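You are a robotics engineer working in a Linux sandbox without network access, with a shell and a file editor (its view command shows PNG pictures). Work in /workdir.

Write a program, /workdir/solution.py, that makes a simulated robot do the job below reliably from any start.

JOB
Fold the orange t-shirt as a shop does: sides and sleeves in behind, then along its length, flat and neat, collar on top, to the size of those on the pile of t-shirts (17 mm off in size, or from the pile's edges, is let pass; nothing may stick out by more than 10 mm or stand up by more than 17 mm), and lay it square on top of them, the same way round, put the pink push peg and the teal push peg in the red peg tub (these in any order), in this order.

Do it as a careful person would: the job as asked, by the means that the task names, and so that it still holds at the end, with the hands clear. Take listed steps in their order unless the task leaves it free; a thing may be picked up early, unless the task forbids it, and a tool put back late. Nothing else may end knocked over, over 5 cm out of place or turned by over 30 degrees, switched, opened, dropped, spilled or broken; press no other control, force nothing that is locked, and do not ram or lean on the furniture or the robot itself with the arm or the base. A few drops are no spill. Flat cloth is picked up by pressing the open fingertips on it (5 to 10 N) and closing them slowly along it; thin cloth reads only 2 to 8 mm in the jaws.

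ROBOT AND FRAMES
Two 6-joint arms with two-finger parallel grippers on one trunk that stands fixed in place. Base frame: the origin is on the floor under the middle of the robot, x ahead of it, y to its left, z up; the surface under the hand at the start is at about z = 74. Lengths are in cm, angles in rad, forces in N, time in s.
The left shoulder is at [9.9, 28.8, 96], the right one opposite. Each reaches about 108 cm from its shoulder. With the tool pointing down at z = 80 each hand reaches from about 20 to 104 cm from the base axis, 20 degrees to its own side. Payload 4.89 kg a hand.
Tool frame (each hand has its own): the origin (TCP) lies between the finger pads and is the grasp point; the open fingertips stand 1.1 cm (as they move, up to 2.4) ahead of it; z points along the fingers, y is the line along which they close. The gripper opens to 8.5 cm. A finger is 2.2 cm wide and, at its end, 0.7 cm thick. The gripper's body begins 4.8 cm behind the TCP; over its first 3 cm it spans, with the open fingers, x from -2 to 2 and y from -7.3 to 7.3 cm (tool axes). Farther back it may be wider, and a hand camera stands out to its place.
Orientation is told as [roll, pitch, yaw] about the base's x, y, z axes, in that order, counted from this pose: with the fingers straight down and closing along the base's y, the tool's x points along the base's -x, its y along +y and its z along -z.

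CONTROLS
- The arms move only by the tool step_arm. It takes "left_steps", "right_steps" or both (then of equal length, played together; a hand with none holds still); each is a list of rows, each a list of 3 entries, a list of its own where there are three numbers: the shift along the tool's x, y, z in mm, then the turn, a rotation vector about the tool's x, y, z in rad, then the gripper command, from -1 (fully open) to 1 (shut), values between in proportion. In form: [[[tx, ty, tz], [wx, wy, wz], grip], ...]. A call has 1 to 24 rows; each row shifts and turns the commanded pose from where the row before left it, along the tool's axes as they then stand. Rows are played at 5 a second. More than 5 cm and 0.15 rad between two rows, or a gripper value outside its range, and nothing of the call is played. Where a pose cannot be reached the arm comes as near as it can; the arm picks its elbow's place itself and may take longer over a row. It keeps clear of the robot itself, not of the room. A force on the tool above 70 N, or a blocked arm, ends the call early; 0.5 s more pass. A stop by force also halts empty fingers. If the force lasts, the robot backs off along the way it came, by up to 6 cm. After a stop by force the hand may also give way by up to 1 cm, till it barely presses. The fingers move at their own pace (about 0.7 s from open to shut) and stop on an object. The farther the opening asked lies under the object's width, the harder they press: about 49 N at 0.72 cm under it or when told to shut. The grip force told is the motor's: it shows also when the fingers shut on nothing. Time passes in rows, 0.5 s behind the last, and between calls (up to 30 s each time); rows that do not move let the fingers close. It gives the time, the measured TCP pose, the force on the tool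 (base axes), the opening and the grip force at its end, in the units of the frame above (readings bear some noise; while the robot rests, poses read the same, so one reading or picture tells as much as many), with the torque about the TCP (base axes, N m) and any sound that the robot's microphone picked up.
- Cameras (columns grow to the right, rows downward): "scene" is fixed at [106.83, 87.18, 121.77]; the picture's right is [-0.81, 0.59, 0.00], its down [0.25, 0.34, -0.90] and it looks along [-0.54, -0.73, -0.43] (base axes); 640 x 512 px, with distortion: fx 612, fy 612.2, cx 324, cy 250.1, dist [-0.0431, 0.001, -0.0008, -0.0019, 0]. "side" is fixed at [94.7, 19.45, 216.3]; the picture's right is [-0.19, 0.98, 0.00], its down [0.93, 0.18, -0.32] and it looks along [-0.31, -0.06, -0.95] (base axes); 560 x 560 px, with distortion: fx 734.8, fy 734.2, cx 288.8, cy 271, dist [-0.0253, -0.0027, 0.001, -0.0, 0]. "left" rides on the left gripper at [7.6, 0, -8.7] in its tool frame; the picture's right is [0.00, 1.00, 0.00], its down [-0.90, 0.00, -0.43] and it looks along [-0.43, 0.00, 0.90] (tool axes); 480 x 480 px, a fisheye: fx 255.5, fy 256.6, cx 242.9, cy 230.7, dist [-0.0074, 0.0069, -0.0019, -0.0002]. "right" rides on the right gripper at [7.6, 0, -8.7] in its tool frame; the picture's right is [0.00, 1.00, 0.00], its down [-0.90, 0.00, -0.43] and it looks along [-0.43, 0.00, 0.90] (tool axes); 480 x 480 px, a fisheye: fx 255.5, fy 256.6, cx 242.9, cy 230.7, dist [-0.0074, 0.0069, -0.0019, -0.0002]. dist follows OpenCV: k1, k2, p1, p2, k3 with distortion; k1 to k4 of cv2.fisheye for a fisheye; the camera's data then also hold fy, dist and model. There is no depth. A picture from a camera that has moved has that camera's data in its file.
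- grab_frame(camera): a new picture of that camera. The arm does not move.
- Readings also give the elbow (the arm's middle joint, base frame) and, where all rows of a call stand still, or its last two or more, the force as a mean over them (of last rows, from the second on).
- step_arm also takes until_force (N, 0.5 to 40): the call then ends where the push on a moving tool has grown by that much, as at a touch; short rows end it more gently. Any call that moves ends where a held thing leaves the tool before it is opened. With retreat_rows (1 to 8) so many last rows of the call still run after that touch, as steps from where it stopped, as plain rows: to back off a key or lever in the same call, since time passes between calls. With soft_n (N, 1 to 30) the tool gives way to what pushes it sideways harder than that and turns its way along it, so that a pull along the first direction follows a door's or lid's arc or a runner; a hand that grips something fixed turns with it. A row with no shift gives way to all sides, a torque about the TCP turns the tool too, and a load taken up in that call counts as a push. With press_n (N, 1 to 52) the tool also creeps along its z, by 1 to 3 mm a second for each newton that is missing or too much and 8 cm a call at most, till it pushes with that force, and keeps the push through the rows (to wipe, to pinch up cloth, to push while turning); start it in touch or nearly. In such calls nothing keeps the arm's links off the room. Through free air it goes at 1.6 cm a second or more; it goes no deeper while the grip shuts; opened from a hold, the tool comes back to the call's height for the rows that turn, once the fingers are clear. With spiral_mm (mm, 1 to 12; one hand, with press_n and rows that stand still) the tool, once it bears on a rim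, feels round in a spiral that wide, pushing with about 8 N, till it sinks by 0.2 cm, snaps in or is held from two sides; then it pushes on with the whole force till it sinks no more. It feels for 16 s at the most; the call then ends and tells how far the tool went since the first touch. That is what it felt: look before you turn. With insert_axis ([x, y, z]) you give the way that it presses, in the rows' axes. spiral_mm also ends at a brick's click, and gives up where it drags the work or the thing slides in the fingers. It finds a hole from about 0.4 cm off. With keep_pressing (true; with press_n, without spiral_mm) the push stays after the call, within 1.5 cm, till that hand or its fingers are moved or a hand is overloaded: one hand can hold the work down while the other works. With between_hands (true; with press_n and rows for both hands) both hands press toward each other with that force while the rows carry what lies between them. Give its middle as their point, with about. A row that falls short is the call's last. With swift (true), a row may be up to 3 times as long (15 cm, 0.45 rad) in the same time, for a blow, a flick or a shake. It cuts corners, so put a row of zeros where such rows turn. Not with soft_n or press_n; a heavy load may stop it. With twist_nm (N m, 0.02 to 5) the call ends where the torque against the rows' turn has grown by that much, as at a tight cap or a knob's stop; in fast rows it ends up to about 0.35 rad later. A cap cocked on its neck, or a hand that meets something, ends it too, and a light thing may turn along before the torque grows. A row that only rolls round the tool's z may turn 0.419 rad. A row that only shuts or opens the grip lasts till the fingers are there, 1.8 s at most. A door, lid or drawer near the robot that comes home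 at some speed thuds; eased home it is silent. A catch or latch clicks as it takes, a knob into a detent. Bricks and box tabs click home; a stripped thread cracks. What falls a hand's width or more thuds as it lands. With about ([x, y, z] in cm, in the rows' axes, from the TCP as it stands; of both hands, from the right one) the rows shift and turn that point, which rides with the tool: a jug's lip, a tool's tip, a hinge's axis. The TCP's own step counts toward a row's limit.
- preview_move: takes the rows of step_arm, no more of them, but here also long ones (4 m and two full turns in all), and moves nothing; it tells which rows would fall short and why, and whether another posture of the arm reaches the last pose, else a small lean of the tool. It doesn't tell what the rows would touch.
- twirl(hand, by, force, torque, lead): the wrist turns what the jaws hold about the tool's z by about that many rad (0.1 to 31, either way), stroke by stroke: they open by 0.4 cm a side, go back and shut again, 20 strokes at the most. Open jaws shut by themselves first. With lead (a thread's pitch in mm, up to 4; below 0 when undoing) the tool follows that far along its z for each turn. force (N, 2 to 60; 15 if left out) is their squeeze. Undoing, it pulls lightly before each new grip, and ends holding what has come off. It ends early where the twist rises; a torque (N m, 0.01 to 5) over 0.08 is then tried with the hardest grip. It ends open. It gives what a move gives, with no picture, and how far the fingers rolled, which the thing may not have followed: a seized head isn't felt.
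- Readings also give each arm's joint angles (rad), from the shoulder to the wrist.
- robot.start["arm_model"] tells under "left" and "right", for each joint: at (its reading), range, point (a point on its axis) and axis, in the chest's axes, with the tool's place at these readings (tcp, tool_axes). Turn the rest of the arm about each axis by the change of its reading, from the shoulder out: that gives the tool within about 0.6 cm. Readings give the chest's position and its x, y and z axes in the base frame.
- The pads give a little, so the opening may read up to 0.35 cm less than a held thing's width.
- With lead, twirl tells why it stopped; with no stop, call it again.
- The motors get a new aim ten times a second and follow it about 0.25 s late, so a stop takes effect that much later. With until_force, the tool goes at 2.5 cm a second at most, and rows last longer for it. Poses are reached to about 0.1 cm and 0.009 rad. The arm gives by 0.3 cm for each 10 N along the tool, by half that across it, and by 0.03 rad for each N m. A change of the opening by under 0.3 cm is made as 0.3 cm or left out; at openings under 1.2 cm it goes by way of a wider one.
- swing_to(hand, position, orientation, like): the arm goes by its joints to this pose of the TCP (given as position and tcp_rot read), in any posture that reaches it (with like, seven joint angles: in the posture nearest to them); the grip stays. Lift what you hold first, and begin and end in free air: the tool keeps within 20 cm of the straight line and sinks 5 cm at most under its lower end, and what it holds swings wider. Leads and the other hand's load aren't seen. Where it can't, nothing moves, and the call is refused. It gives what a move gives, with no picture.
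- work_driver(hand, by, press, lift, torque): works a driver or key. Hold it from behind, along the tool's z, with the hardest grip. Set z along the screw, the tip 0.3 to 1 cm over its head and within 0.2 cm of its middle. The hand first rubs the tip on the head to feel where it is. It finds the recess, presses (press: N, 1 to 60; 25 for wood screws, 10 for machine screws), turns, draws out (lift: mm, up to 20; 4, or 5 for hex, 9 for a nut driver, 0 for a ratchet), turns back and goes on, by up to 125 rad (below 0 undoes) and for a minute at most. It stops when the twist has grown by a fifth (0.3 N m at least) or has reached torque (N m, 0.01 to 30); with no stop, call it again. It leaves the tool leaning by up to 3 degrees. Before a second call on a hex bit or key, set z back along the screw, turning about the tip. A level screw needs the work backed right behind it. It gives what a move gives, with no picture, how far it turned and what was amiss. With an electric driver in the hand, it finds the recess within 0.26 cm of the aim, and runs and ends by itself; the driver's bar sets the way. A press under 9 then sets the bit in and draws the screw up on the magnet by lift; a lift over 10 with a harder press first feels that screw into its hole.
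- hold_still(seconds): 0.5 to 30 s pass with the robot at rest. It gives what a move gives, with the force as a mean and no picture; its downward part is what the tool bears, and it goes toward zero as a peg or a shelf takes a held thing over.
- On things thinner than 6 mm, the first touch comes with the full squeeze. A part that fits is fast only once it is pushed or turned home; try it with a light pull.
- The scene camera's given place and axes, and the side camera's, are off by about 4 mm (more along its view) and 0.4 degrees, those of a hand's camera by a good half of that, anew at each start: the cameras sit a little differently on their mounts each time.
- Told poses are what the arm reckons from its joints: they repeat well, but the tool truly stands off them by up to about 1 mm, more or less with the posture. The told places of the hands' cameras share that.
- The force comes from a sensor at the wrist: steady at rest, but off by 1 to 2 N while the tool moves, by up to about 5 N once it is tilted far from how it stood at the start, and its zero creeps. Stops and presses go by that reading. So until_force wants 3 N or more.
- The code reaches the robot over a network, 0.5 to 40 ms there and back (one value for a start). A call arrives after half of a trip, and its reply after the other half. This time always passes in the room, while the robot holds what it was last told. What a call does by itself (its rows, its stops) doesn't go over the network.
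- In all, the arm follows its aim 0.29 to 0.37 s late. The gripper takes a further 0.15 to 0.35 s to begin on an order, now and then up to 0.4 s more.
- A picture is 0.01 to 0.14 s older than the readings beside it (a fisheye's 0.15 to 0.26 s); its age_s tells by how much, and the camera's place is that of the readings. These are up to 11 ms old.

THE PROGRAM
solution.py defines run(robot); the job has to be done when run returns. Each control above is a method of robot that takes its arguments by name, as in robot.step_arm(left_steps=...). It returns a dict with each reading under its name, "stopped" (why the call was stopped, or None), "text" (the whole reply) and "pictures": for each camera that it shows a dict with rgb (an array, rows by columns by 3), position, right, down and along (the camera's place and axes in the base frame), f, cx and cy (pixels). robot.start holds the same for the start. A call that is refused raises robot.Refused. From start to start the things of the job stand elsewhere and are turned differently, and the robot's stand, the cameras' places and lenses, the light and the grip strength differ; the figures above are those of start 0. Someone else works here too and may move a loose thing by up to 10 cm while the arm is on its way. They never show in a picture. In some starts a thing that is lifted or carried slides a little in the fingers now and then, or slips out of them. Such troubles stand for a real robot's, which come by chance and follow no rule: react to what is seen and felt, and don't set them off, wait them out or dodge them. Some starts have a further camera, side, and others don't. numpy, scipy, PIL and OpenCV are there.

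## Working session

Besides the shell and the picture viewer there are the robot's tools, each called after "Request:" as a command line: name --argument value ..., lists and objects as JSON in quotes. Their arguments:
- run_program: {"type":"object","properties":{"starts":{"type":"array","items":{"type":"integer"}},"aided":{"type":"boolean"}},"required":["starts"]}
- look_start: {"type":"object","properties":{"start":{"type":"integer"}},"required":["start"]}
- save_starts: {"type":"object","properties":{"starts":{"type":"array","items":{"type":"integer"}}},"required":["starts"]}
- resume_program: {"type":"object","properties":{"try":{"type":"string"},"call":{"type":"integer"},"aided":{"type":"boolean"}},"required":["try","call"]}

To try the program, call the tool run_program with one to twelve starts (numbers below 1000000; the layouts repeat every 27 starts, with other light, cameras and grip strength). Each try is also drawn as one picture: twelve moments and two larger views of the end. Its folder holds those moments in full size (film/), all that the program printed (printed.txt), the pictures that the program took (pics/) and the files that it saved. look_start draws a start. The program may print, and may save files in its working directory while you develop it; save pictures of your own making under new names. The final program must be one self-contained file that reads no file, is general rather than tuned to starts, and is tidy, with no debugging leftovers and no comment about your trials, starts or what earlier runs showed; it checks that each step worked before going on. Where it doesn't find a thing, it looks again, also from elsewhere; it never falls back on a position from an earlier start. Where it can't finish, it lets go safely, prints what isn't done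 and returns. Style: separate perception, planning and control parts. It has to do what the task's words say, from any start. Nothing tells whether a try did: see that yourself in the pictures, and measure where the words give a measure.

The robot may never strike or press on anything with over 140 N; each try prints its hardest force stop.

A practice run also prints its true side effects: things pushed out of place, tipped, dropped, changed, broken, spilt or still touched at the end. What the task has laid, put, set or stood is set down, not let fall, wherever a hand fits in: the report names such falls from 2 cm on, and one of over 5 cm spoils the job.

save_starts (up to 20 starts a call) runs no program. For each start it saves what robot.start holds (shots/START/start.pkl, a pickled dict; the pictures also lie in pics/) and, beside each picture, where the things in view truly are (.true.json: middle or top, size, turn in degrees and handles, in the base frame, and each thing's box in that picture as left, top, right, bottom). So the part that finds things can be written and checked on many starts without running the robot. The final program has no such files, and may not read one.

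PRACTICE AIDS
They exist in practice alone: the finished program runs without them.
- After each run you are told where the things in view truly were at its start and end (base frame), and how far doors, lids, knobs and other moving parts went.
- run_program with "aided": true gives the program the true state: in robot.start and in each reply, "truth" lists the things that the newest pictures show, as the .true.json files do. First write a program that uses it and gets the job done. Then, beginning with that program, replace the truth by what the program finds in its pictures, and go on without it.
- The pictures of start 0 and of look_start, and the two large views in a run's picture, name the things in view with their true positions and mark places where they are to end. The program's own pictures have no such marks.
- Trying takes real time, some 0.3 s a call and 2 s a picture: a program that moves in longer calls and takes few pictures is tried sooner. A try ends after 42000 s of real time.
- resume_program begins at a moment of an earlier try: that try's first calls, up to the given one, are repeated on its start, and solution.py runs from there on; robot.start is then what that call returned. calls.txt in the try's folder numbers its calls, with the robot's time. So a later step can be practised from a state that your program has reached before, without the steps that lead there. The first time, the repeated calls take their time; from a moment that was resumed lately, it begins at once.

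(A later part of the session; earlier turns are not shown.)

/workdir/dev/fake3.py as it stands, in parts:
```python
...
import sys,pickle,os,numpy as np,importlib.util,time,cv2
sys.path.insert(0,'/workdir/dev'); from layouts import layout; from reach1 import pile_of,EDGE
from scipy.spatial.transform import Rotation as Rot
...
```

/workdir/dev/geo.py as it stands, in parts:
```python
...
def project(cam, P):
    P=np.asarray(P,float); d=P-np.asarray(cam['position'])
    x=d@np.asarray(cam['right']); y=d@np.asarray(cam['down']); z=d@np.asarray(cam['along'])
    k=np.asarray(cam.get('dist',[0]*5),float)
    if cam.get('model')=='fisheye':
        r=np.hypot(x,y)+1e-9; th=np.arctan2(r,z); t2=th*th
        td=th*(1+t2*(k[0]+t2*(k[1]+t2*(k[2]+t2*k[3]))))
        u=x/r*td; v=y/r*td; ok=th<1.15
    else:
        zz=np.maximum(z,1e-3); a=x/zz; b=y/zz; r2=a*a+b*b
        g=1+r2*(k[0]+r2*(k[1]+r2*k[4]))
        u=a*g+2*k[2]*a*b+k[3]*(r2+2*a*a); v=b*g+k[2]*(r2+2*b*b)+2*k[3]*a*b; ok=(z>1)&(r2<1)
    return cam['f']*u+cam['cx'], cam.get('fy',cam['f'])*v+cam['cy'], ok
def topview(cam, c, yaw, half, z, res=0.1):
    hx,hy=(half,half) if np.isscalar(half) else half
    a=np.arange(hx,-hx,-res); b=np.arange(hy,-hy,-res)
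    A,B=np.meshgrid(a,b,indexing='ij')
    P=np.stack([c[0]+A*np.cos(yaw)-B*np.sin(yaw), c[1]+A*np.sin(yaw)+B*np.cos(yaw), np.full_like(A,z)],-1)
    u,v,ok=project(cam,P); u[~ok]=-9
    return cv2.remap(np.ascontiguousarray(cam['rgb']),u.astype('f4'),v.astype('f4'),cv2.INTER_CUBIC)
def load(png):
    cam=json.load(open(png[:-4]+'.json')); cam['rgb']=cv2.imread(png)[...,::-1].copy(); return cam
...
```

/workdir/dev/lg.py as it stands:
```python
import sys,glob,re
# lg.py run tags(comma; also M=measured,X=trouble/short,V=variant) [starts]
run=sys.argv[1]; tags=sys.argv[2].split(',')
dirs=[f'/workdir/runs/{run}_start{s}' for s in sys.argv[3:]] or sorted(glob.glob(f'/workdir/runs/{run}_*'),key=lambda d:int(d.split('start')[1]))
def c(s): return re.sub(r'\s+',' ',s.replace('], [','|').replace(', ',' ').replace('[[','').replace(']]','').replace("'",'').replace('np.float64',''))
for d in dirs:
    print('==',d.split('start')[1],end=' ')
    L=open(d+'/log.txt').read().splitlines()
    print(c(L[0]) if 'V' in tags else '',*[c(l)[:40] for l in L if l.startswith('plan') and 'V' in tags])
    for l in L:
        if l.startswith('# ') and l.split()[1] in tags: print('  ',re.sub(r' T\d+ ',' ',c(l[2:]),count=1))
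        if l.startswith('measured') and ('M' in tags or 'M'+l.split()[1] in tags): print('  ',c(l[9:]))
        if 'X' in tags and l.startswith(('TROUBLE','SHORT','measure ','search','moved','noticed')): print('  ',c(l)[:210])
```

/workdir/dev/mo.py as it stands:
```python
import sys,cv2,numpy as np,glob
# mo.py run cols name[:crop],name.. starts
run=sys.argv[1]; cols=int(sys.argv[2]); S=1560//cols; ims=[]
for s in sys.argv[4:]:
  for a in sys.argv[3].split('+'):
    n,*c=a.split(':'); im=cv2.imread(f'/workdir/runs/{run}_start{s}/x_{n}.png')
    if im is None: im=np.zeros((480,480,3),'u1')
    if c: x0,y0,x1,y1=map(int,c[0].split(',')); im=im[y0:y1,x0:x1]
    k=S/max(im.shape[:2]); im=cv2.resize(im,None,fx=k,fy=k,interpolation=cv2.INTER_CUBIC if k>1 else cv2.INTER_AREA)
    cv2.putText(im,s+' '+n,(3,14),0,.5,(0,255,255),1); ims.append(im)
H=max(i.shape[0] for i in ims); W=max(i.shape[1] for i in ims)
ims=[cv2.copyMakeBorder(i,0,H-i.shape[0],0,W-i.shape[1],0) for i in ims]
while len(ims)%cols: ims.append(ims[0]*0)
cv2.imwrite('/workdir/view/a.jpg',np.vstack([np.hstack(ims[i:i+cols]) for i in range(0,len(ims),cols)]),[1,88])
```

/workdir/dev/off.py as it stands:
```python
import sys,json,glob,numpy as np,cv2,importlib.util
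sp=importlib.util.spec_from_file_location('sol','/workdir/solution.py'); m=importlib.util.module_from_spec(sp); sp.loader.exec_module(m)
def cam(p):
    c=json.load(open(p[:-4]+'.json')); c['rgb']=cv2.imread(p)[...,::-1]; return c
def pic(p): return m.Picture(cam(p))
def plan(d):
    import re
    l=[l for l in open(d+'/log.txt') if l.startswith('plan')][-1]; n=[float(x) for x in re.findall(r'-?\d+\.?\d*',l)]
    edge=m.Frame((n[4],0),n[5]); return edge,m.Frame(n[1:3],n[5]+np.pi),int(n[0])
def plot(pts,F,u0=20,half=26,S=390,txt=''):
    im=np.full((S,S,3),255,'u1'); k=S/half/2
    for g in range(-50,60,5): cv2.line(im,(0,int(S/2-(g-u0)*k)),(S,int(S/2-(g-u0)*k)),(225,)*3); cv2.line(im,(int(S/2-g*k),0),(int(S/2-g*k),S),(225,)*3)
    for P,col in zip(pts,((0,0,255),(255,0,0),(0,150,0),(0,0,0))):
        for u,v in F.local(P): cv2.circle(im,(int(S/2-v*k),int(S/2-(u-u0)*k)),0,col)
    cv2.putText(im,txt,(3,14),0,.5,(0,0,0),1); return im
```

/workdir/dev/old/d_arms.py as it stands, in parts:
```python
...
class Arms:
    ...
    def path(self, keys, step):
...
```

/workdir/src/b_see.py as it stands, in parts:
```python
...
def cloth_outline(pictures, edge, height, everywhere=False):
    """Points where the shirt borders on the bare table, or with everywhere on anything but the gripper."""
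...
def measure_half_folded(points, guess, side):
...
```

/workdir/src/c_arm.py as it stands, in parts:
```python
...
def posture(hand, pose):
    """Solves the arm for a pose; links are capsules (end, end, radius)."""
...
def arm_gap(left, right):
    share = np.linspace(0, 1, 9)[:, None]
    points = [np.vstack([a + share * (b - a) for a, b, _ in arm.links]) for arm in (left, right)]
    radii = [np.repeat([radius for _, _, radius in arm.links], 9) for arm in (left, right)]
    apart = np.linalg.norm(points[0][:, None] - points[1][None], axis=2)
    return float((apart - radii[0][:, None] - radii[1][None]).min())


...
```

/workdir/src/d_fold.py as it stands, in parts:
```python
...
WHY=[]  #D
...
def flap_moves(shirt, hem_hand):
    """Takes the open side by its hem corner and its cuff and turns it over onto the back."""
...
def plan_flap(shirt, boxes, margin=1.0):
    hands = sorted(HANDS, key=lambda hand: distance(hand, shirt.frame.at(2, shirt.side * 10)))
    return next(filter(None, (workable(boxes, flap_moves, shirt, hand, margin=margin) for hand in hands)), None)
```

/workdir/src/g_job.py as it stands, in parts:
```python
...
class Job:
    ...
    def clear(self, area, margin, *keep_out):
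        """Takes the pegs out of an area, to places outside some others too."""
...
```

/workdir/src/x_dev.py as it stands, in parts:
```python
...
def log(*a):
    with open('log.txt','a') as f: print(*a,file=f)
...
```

View /workdir/view/a.jpg

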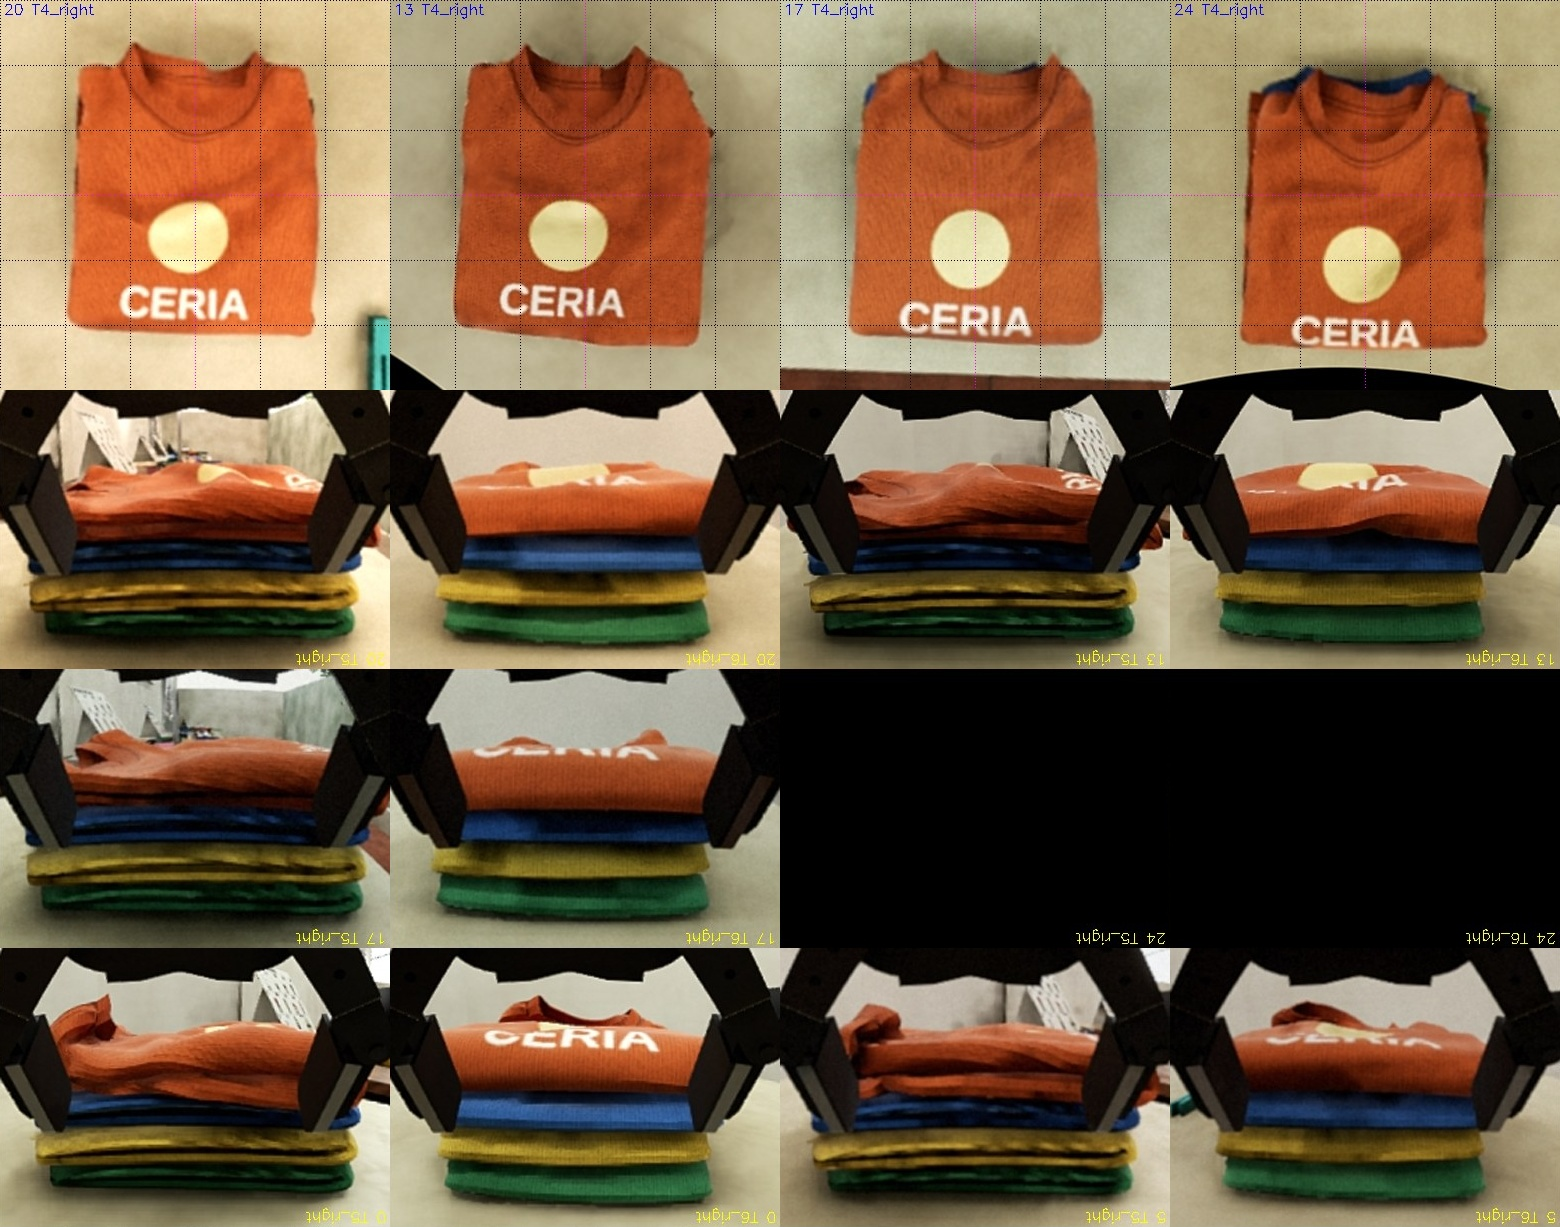

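```bash
cd /workdir; python3 - <<'E'
import sys; sys.path.insert(0,'/workdir/dev')
from geo import *
import cv2,numpy as np,json,re
ims=[]
for s in (7,2,20,13,24,32,5,0,17,9):
    d=f'runs/017_start{s}'; cams=[load(f'{d}/x_B4_{h}.png') for h in('left','right')]
    cam=min(cams,key=lambda c:c['position'][0]); x,y,z0,yaw=cam['frame']; c=(x+31*np.cos(yaw),y+31*np.sin(yaw))
    t=topview(cam,c,yaw,12,z0+1,24/312)[:312,:312].copy(); t=np.clip((t/255.)**1.0*255*200/np.percentile(t[...,0],80),0,255).astype('u1')
    top=[l for l in open(d+'/log.txt') if l.startswith('# B4')][0].split('top ')[1][:3]
    cv2.putText(t,f'{s} top {top}',(3,14),0,.5,(0,0,255),1); ims.append(t)
cv2.imwrite('view/a.jpg',np.vstack([np.hstack(ims[:5]),np.hstack(ims[5:])])[...,::-1],[1,90])
E
python3 dev/lg.py 017 B3,B5,B6 | sed -e 's/own.*top/top/' | paste - - - - | cut -c1-120
```

```text
== 0 	   B3 top 3.8 0.5	   B5 top 3.6 0.49	   B6 top 3.8 0.49
== 1 	== 2 	   B3 top 4.4 0.5	   B5 top 2.7 0.5
   B6 top 2.7 0.5	== 5 	   B3 top 5.2 0.49	   B5 top 4.0 0.49
   B6 top 4.0 0.49	== 7 	   B3 top 4.3 0.51	   B5 top 2.3 0.52
   B6 top 2.3 0.52	== 9 	   B3 top 3.9 0.49	   B5 top 3.8 0.5
   B6 top 3.8 0.5	== 13 	   B3 top 3.4 0.5	   B5 top 3.1 0.53
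   B6 top 3.1 0.53	== 17 	   B3 top 3.6 0.5	   B5 top 3.9 0.52
   B6 top 3.9 0.52	== 20 	   B3 top 3.8 0.52	   B5 top 2.8 0.53
   B6 top 2.9 0.53	== 24 	   B3 top 3.9 0.51	   B5 top 3.1 0.51
   B6 top 3.1 0.51	== 32 	   B3 top 3.9 0.49	   B5 top 3.7 0.5
   B6 top 3.7 0.5	== 59 		
```

View /workdir/view/a.jpg

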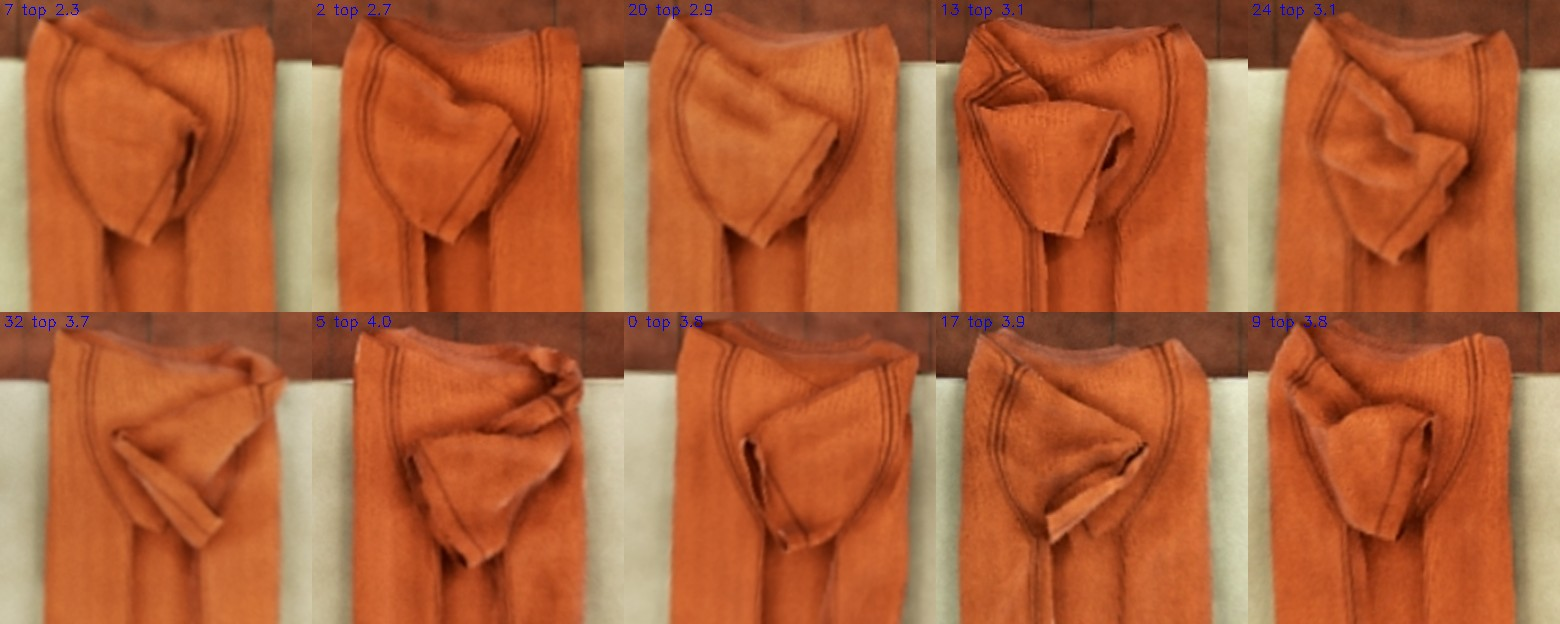

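```bash
cd /workdir; for s in 24 17 2; do echo == $s; grep -E "^(located pile|noticed|moved|search|# T4|TROUBLE)" runs/017_start$s/log.txt | cut -c1-110; done; python3 dev/mo.py 017 4 T2_left+T2_right 20 0 2 24; ls runs/017_start2/pics | tail -30 | tr '\n' ' '
```

```text
== 24
located pile [ 89.99 -50.68] 14.7 ([90.6, -50.4, 79.2], 14.0)
noticed pile [ 83.02 -26.31  74.  ]
located pile [ 83.02 -26.31] -2.9 ([83.7, -26.2, 79.2], -4.0)
located pile [ 83.03 -11.62] 0.8 ([83.6, -11.5, 79.2], 1.0)
located pile [ 83.03 -11.69] 2.0 ([83.6, -11.5, 79.2], 1.0)
# T4 T5424 own [[8.1, 2.5, 0.7], [7.5, -4.6, 1.0], [-1.0, 5.4, 1.0], [0.9, -5.7, 1.6]] cor [[6.6, -9.3, 1.1], 
# T4 T5426 own [[8.1, 2.5, 0.7], [7.5, -4.6, 1.0], [-1.0, 5.4, 1.0], [0.9, -5.7, 1.6]] cor [[6.6, -9.3, 1.1], 
TROUBLE dev there is no free way for the arms
located pile [ 81.89 -11.8 ] 0.1 ([83.6, -11.5, 79.2], 1.0)
noticed pile [ 89.68 -42.71  74.  ]
located pile [ 89.68 -42.71] 32.1 ([91.1, -41.7, 79.2], 32.0)
located pile [ 91.36 -52.01] 22.9 ([93.0, -51.2, 79.2], 23.0)
located pile [ 90.75 -50.84] 23.4 ([92.3, -50.2, 79.2], 23.0)
== 17
located pile [ 73.51 -36.75] -1.8 ([73.8, -36.4, 79.2], -2.0)
located pile [ 72.44 -30.3 ] 1.1 ([72.7, -29.9, 79.2], 1.0)
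located pile [ 72.42 -30.38] 2.1 ([72.7, -29.9, 79.2], 1.0)
# T4 T5831 own [[7.6, 1.3, 1.0], [7.5, -3.4, 1.0], [-0.6, 4.4, 1.6], [0.9, -5.2, 1.6]] cor [[10.7, -5.3, 2.7],
# T4 T5833 own [[7.6, 1.3, 1.0], [7.5, -3.4, 1.0], [-0.6, 4.4, 1.6], [0.9, -5.2, 1.6]] cor [[10.7, -5.3, 2.7],
located pile [ 72.26 -30.81] 0.2 ([72.7, -29.9, 79.2], 1.0)
moved pile
located pile [ 72.34 -30.76] 0.1 ([72.7, -29.9, 79.2], 1.0)
located pile [ 72.62 -37.62] -3.0 ([73.0, -36.7, 79.2], -2.0)
== 2
located pile [ 73.57 -50.18] -25.7 ([74.0, -50.4, 79.2], -26.0)
located pile [ 56.61 -39.7 ] -22.2 ([57.2, -39.9, 79.2], -23.0)
located pile [ 56.69 -39.73] -21.7 ([57.2, -39.9, 79.2], -23.0)
# T4 T5896 own [[9.1, 1.5, 2.0], [7.7, -3.5, 1.0], [1.5, 5.1, 0.9], [2.1, -5.3, 1.5]] cor [[10.2, 8.1, 1.1], [
# T4 T5897 own [[9.1, 1.5, 2.0], [7.7, -3.5, 1.0], [1.5, 5.1, 0.9], [2.1, -5.3, 1.5]] cor [[10.2, 8.1, 1.1], [
TROUBLE dev the arms did not get through a move (they fell short)
search the pile is not seen
search the pile is not seen
located pile [ 56.44 -38.96] -22.9 ([57.2, -39.9, 79.2], -23.0)
located pile [ 72.83 -48.99] -23.9 ([73.6, -49.6, 79.2], -21.0)
201_left.json 201_left.png 202_left.json 202_left.png 204_left.json 204_left.png 205_left.json 205_left.png 207_right.json 207_right.png 209_right.json 209_right.png 213_right.json 213_right.png 222_right.json 222_right.png 224_left.json 224_left.png 225_left.json 225_left.png 227_right.json 227_right.png 231_left.json 231_left.png 236_left.json 236_left.png 242_left.json 242_left.png 243_left.json 243_left.png 
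```

View /workdir/view/a.jpg

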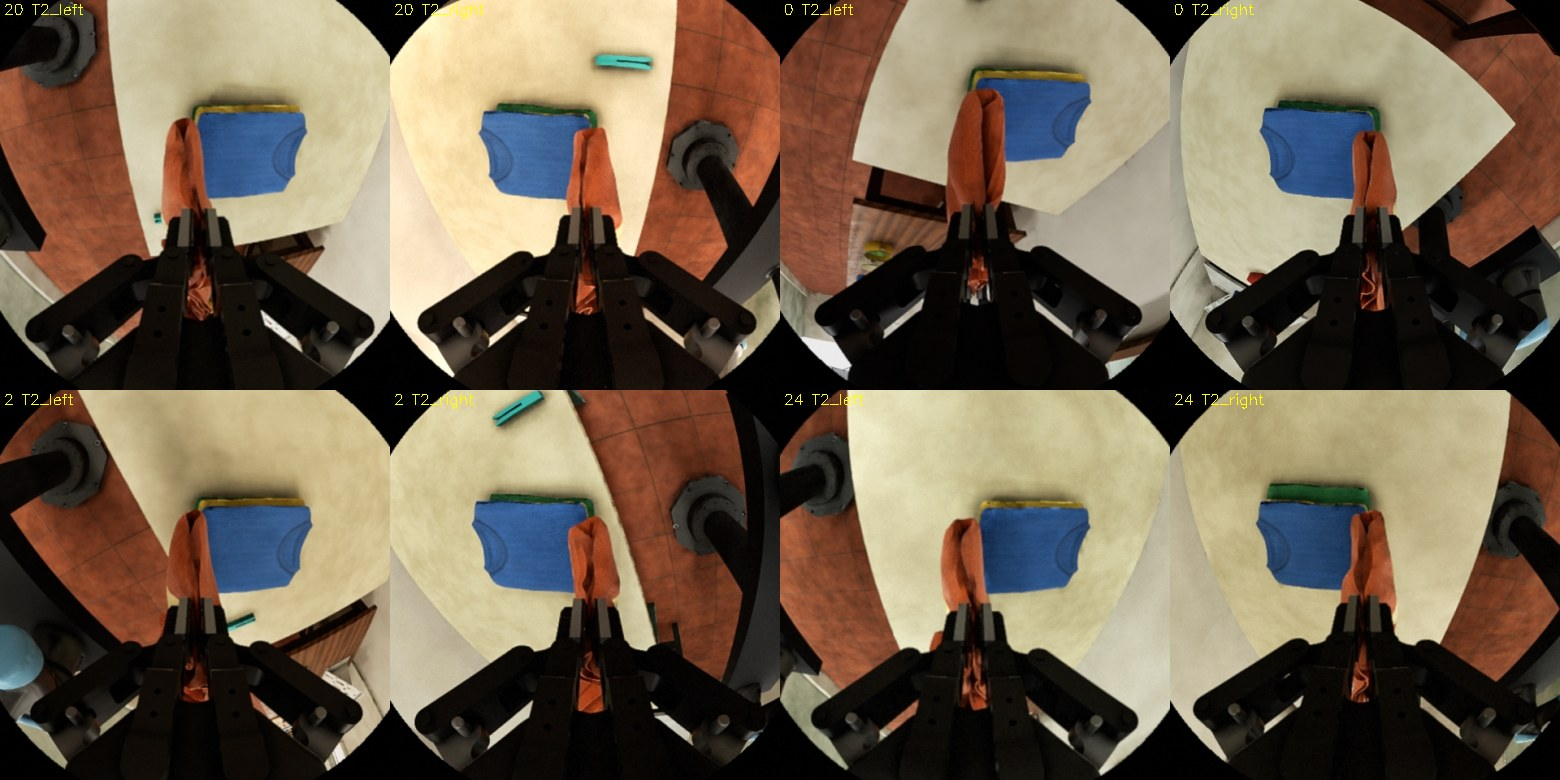

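```bash
cd /workdir; python3 - <<'E'
import sys; sys.path.insert(0,'/workdir/dev')
from geo import *
import cv2,numpy as np,json,re
ims=[]
for s in (7,32,2,20,13,24,5,0,17):
    d=f'runs/017_start{s}'; cams=[load(f'{d}/x_C4_{h}.png') for h in('left','right')]
    x,y,z0,yaw=cams[0]['frame']; c=(x+31*np.cos(yaw),y+31*np.sin(yaw))
    cam=min(cams,key=lambda k:np.hypot(k['position'][0]-c[0],k['position'][1]-c[1]))
    t=topview(cam,c,yaw,13,z0+1.2,26/312)[:312,:312].copy(); t=np.clip((t/255.)**1.0*255*200/np.percentile(t[...,0],60),0,255).astype('u1')
    cv2.putText(t,f'{s}',(3,14),0,.5,(0,0,255),1); ims.append(t)
ims.append(ims[0]*0)
cv2.imwrite('view/a.jpg',np.vstack([np.hstack(ims[:5]),np.hstack(ims[5:])])[...,::-1],[1,90])
E
```

```text
(no output)
```

View /workdir/view/a.jpg

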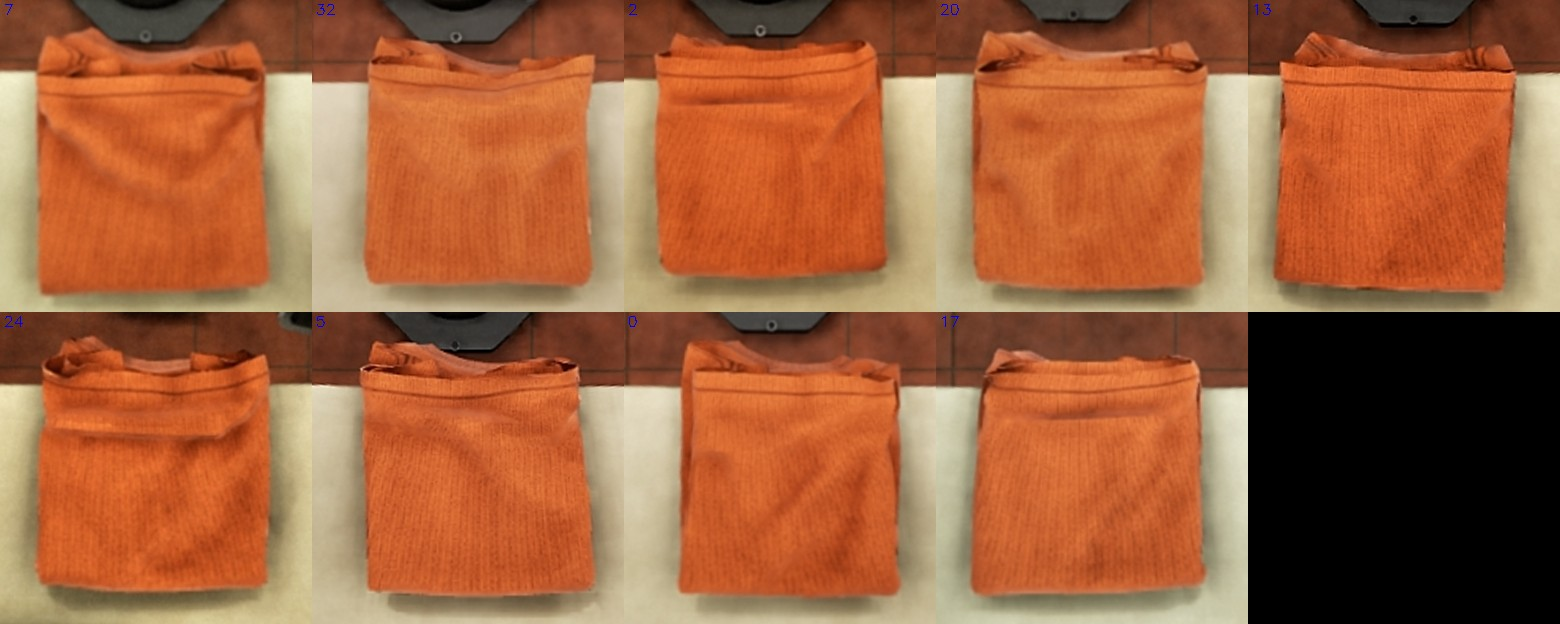

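```bash
cd /workdir; grep -E "^(plan|measured|# A)" runs/017_start1/log.txt | cut -c1-250; cat > /tmp/g.py <<'E'
import sys; sys.path.insert(0,'dev')
from off import *
d='runs/017_start1'; edge,T,side=plan(d)
pts=m.cloth_outline([pic(f'{d}/x_A4_{h}.png') for h in m.HANDS],edge,.4)
sh=m.measure_half_folded(pts,T,side)
for mg in (1,-.7):
    m.WHY.clear(); print(m.plan_flap(sh,[],mg) is not None,m.WHY)
for h in m.HANDS:
  try:
    f=m.flap_moves(sh,h)
    for k in [f.grip,*f.lift,*f.lay,*f.release]:
        a={x:m.posture(x,p) for x,p in k.items()}; print(h,[(k[x].tip.round(0),k[x].tilt[:2].round(2),round(a[x].stretch,1),round(a[x].twist,2)) for x in m.HANDS],round(m.arm_gap(a['left'],a['right']),1))
  except m.Trouble as e: print(h,e)
E
python3 /tmp/g.py | sed 's/np.float64//g;s/array//g'; cat dev/plan1.py
```

```text
plan left 1 [93.12 -5.88 74.  ] edge 55.94 -0.004 shirt [59.66 -7.24 74.  ] 0.147
# A1 T689 own [[35.8, -13.3, 0.2], [30.8, 16.6, 0.2], [-4.7, 19.6, 0.2], [2.2, -27.7, 0.2]] cor [[-4.7, 19.6, 0.2], [2.2, -27.7, 0.2], [35.8, -13.3, 0.2], [30.8, 16.6, 0.2]] neck [-9.5, -6.6, 0.2] mid [10.4, -2.8, 0.3] top 1.5 0.99
# A2 T1219 own [[1.7, 37.9, 30.8], [0.6, 36.4, 11.4], [34.0, 28.8, 1.8], [35.7, 29.9, 23.5]] cor [[0.5, 35.9, 12.5], [43.0, 24.3, 31.3], [44.6, 27.9, 21.3], [0.9, 37.5, 13.2]] neck [42.9, 27.4, 26.7] mid [23.5, 31.1, 24.4] top 37.6 0.13
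# A3 T1569 own [[0.2, -2.4, 0.8], [-0.5, 16.1, 0.2], [33.6, 25.2, 0.1], [35.0, 4.8, 1.0]] cor [[-0.5, 16.1, 0.2], [0.2, -8.0, 2.9], [42.5, -7.4, -0.4], [33.6, 25.2, 0.1]] neck [42.0, 0.6, -2.4] mid [22.9, 3.1, 0.4] top 3.4 0.76
measured A4 [ 0.33 -0.1 ] 0.4 hem 16.2 cuff [29.26 23.84] 34 None
# A4 T1674 own [[0.7, -2.4, 1.3], [-0.4, 16.0, 0.2], [33.6, 25.2, 0.1], [35.0, 4.8, 1.2]] cor [[-0.4, 16.0, 0.2], [0.3, -9.0, 1.2], [39.2, -8.9, -2.6], [33.6, 25.2, 0.1]] neck [39.5, 1.0, -4.7] mid [22.9, 3.1, 0.2] top 2.3 0.74
False ['flap_movesthe arms would meet', 'flap_movesthe left hand cannot reach [91.0, -21.0, 75.0]']
False ['flap_movesthe arms would meet', 'flap_movesthe left hand cannot reach [91.0, -21.0, 75.0]']
left the left hand cannot reach [91.0, -21.0, 75.0]
right [(([ 61., -30.,  75.]), ([-0.15, -0.1 ]), (80.0), (1.32)), (([ 91., -21.,  75.]), ([-0.06, -0.  ]), (78.1), (-0.09))] 1.0
right [(([ 61., -27.,  80.]), ([ 0.04, -0.24]), (71.9), (1.22)), (([ 91., -18.,  76.]), ([ 0.  , -0.05]), (77.5), (-0.13))] 5.5
right [(([ 61., -21.,  84.]), ([-0.04, -0.22]), (70.4), (0.92)), (([ 91., -16.,  78.]), ([ 0.  , -0.15]), (79.2), (-0.19))] 5.6
right [(([ 61., -16.,  86.]), ([ 0.06, -0.3 ]), (63.3), (0.6)), (([ 91., -14.,  80.]), ([ 0.07, -0.28]), (79.4), (-0.25))] 5.0
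right [(([ 61., -10.,  84.]), ([ 0.23, -0.56]), (51.7), (0.27)), (([ 91., -12.,  79.]), ([ 0.17, -0.44]), (79.8), (-0.32))] 4.8
right [(([61., -5., 79.]), ([ 0. , -0.5]), (53.7), (-0.08)), (([ 91., -10.,  77.]), ([ 0.19, -0.37]), (79.1), (-0.32))] 5.0
right [(([61., -3., 76.]), ([ 0. , -0.5]), (52.1), (-0.24)), (([91., -9., 76.]), ([ 0.21, -0.42]), (79.6), (-0.34))] 6.2
right [(([61., -3., 76.]), ([ 0. , -0.5]), (52.1), (-0.24)), (([91., -9., 76.]), ([ 0.21, -0.42]), (79.6), (-0.34))] 6.2
right [(([61., -3., 76.]), ([ 0. , -0.5]), (52.0), (-0.24)), (([91., -9., 76.]), ([ 0.21, -0.42]), (79.7), (-0.34))] 6.3
right [(([61., -3., 76.]), ([ 0. , -0.5]), (52.0), (-0.24)), (([91., -9., 76.]), ([ 0.21, -0.42]), (79.7), (-0.34))] 6.3
right [(([61.,  2., 77.]), ([ 0. , -0.5]), (49.8), (-0.32)), (([91., -4., 77.]), ([ 0.3 , -0.32]), (78.7), (-0.35))] 5.5
right [(([61.,  3., 80.]), ([ 0. , -0.5]), (49.6), (-0.34)), (([91., -3., 80.]), ([ 0.32, -0.31]), (78.7), (-0.36))] 5.3
right [(([61.,  3., 84.]), ([ 0. , -0.5]), (50.2), (-0.34)), (([91., -3., 84.]), ([ 0.32, -0.31]), (79.1), (-0.36))] 5.3
import sys,glob,time,json,collections; sys.path.insert(0,'/workdir/dev')
import map as M; from layouts import layout; from reach1 import EDGE,pile_of
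exec(''.join(open('/workdir/src/'+f+'.py').read() for f in ('a_base','b_see','c_arm','d_fold','e_plan')))
PAR=collections.defaultdict(dict); log=lambda *a:None
np.set_printoptions(precision=1,suppress=True)
def world(i):
    L=layout(i); c,y,_=pile_of(i)
    if i==14: c=[79.7,-42]
    T={'pile':Box(Frame(c,np.radians(y)),22.9,18.9,6.2)}
    for n,m in (('tub','red peg tub'),('pink peg','pink push peg'),('teal peg','teal push peg')):
        t=L.get(m) or {14:dict(centre=(80,45),yaw=-90),16:dict(centre=(80,45),yaw=-120)}[i]; k=KINDS[n]; T[n]=Box(Frame(t['centre'],wrap(np.radians(t['yaw']),np.pi)),k.length,k.width,k.top)
    c=np.array(L['orange t-shirt']['own_corners']); return Frame((c[0]+c[1])/2,bearing(c[0]-c[1])-np.pi/2),Frame((EDGE[i],0),0),T
def back(pile,home,E,boxes):
    miss=lambda b:np.linalg.norm(b.frame.o-home.frame.o)+12*abs(b.frame.yaw-home.frame.yaw); out=[]
    while miss(pile)>3 and len(out)<4:
        p=plan_push(pile,miss,E,boxes)
        if not p: break
        pile=p.after; out.append((p.hand[0],np.round(np.linalg.norm(p.keys[2][p.hand].tilt),2).item(),round(float(miss(pile)),1)))
    return out
if __name__=='__main__':
  ims=[]
  for i in list(map(int,sys.argv[1:])) or range(27):
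    F,E,T=world(i); WHY.clear(); t0=time.time()
    try: fl=plan_flip(F,E,T)
    except Trouble as x: print(i,collections.Counter(w[:36] for w in WHY).most_common(4)); continue
    ex={'plan':fl.target.world(half_folded(fl.side))}; P=plan_fetch(T['pile'],E,[T['tub'],packet_box(fl.target)]); pile=P[-1].after if P else T['pile']
    ex['plan2']=pile.outline()
    tr=transfer_moves(Strip(fl.target.moved(21.3),np.poly1d([0,0.]),np.poly1d([18.6])),E,pile); keys=[*tr.approach,*tr.close,*tr.lift,*tr.lay,*tr.release]
    path=interpolate(displaced(keys[0],10*UP),keys)
    print(i,len(WHY),fl.collar_hand,fl.side,'y %.0f'%fl.target.o[1],'pegs',[n[0] for n in PEGS if room(ex['plan'],[T[n]])<PEG_ROOM],[(p.hand[0],np.round(np.linalg.norm(p.keys[0][p.hand].tilt),2).item(),(p.keys[5][p.hand].tip-p.keys[2][p.hand].tip)[:2]) for p in P],'turn %.2f'%(pile.frame.yaw-T['pile'].frame.yaw),'back',back(pile,T['pile'],E,[T['tub']]),
      'T',fault(path,[T['tub'],pile],.5),'tilt',tr.lay[-1]['left'].tilt[:2]*10,tr.release[3]['left'].tilt[:2]*10,'knuckle z %.1f'%min(posture(h,q[h]).links[3][1][2] for q in path for h in HANDS),'%.1fs'%(time.time()-t0))
    ims.append(M.draw(i,ex))
  M.sheet(ims)
```

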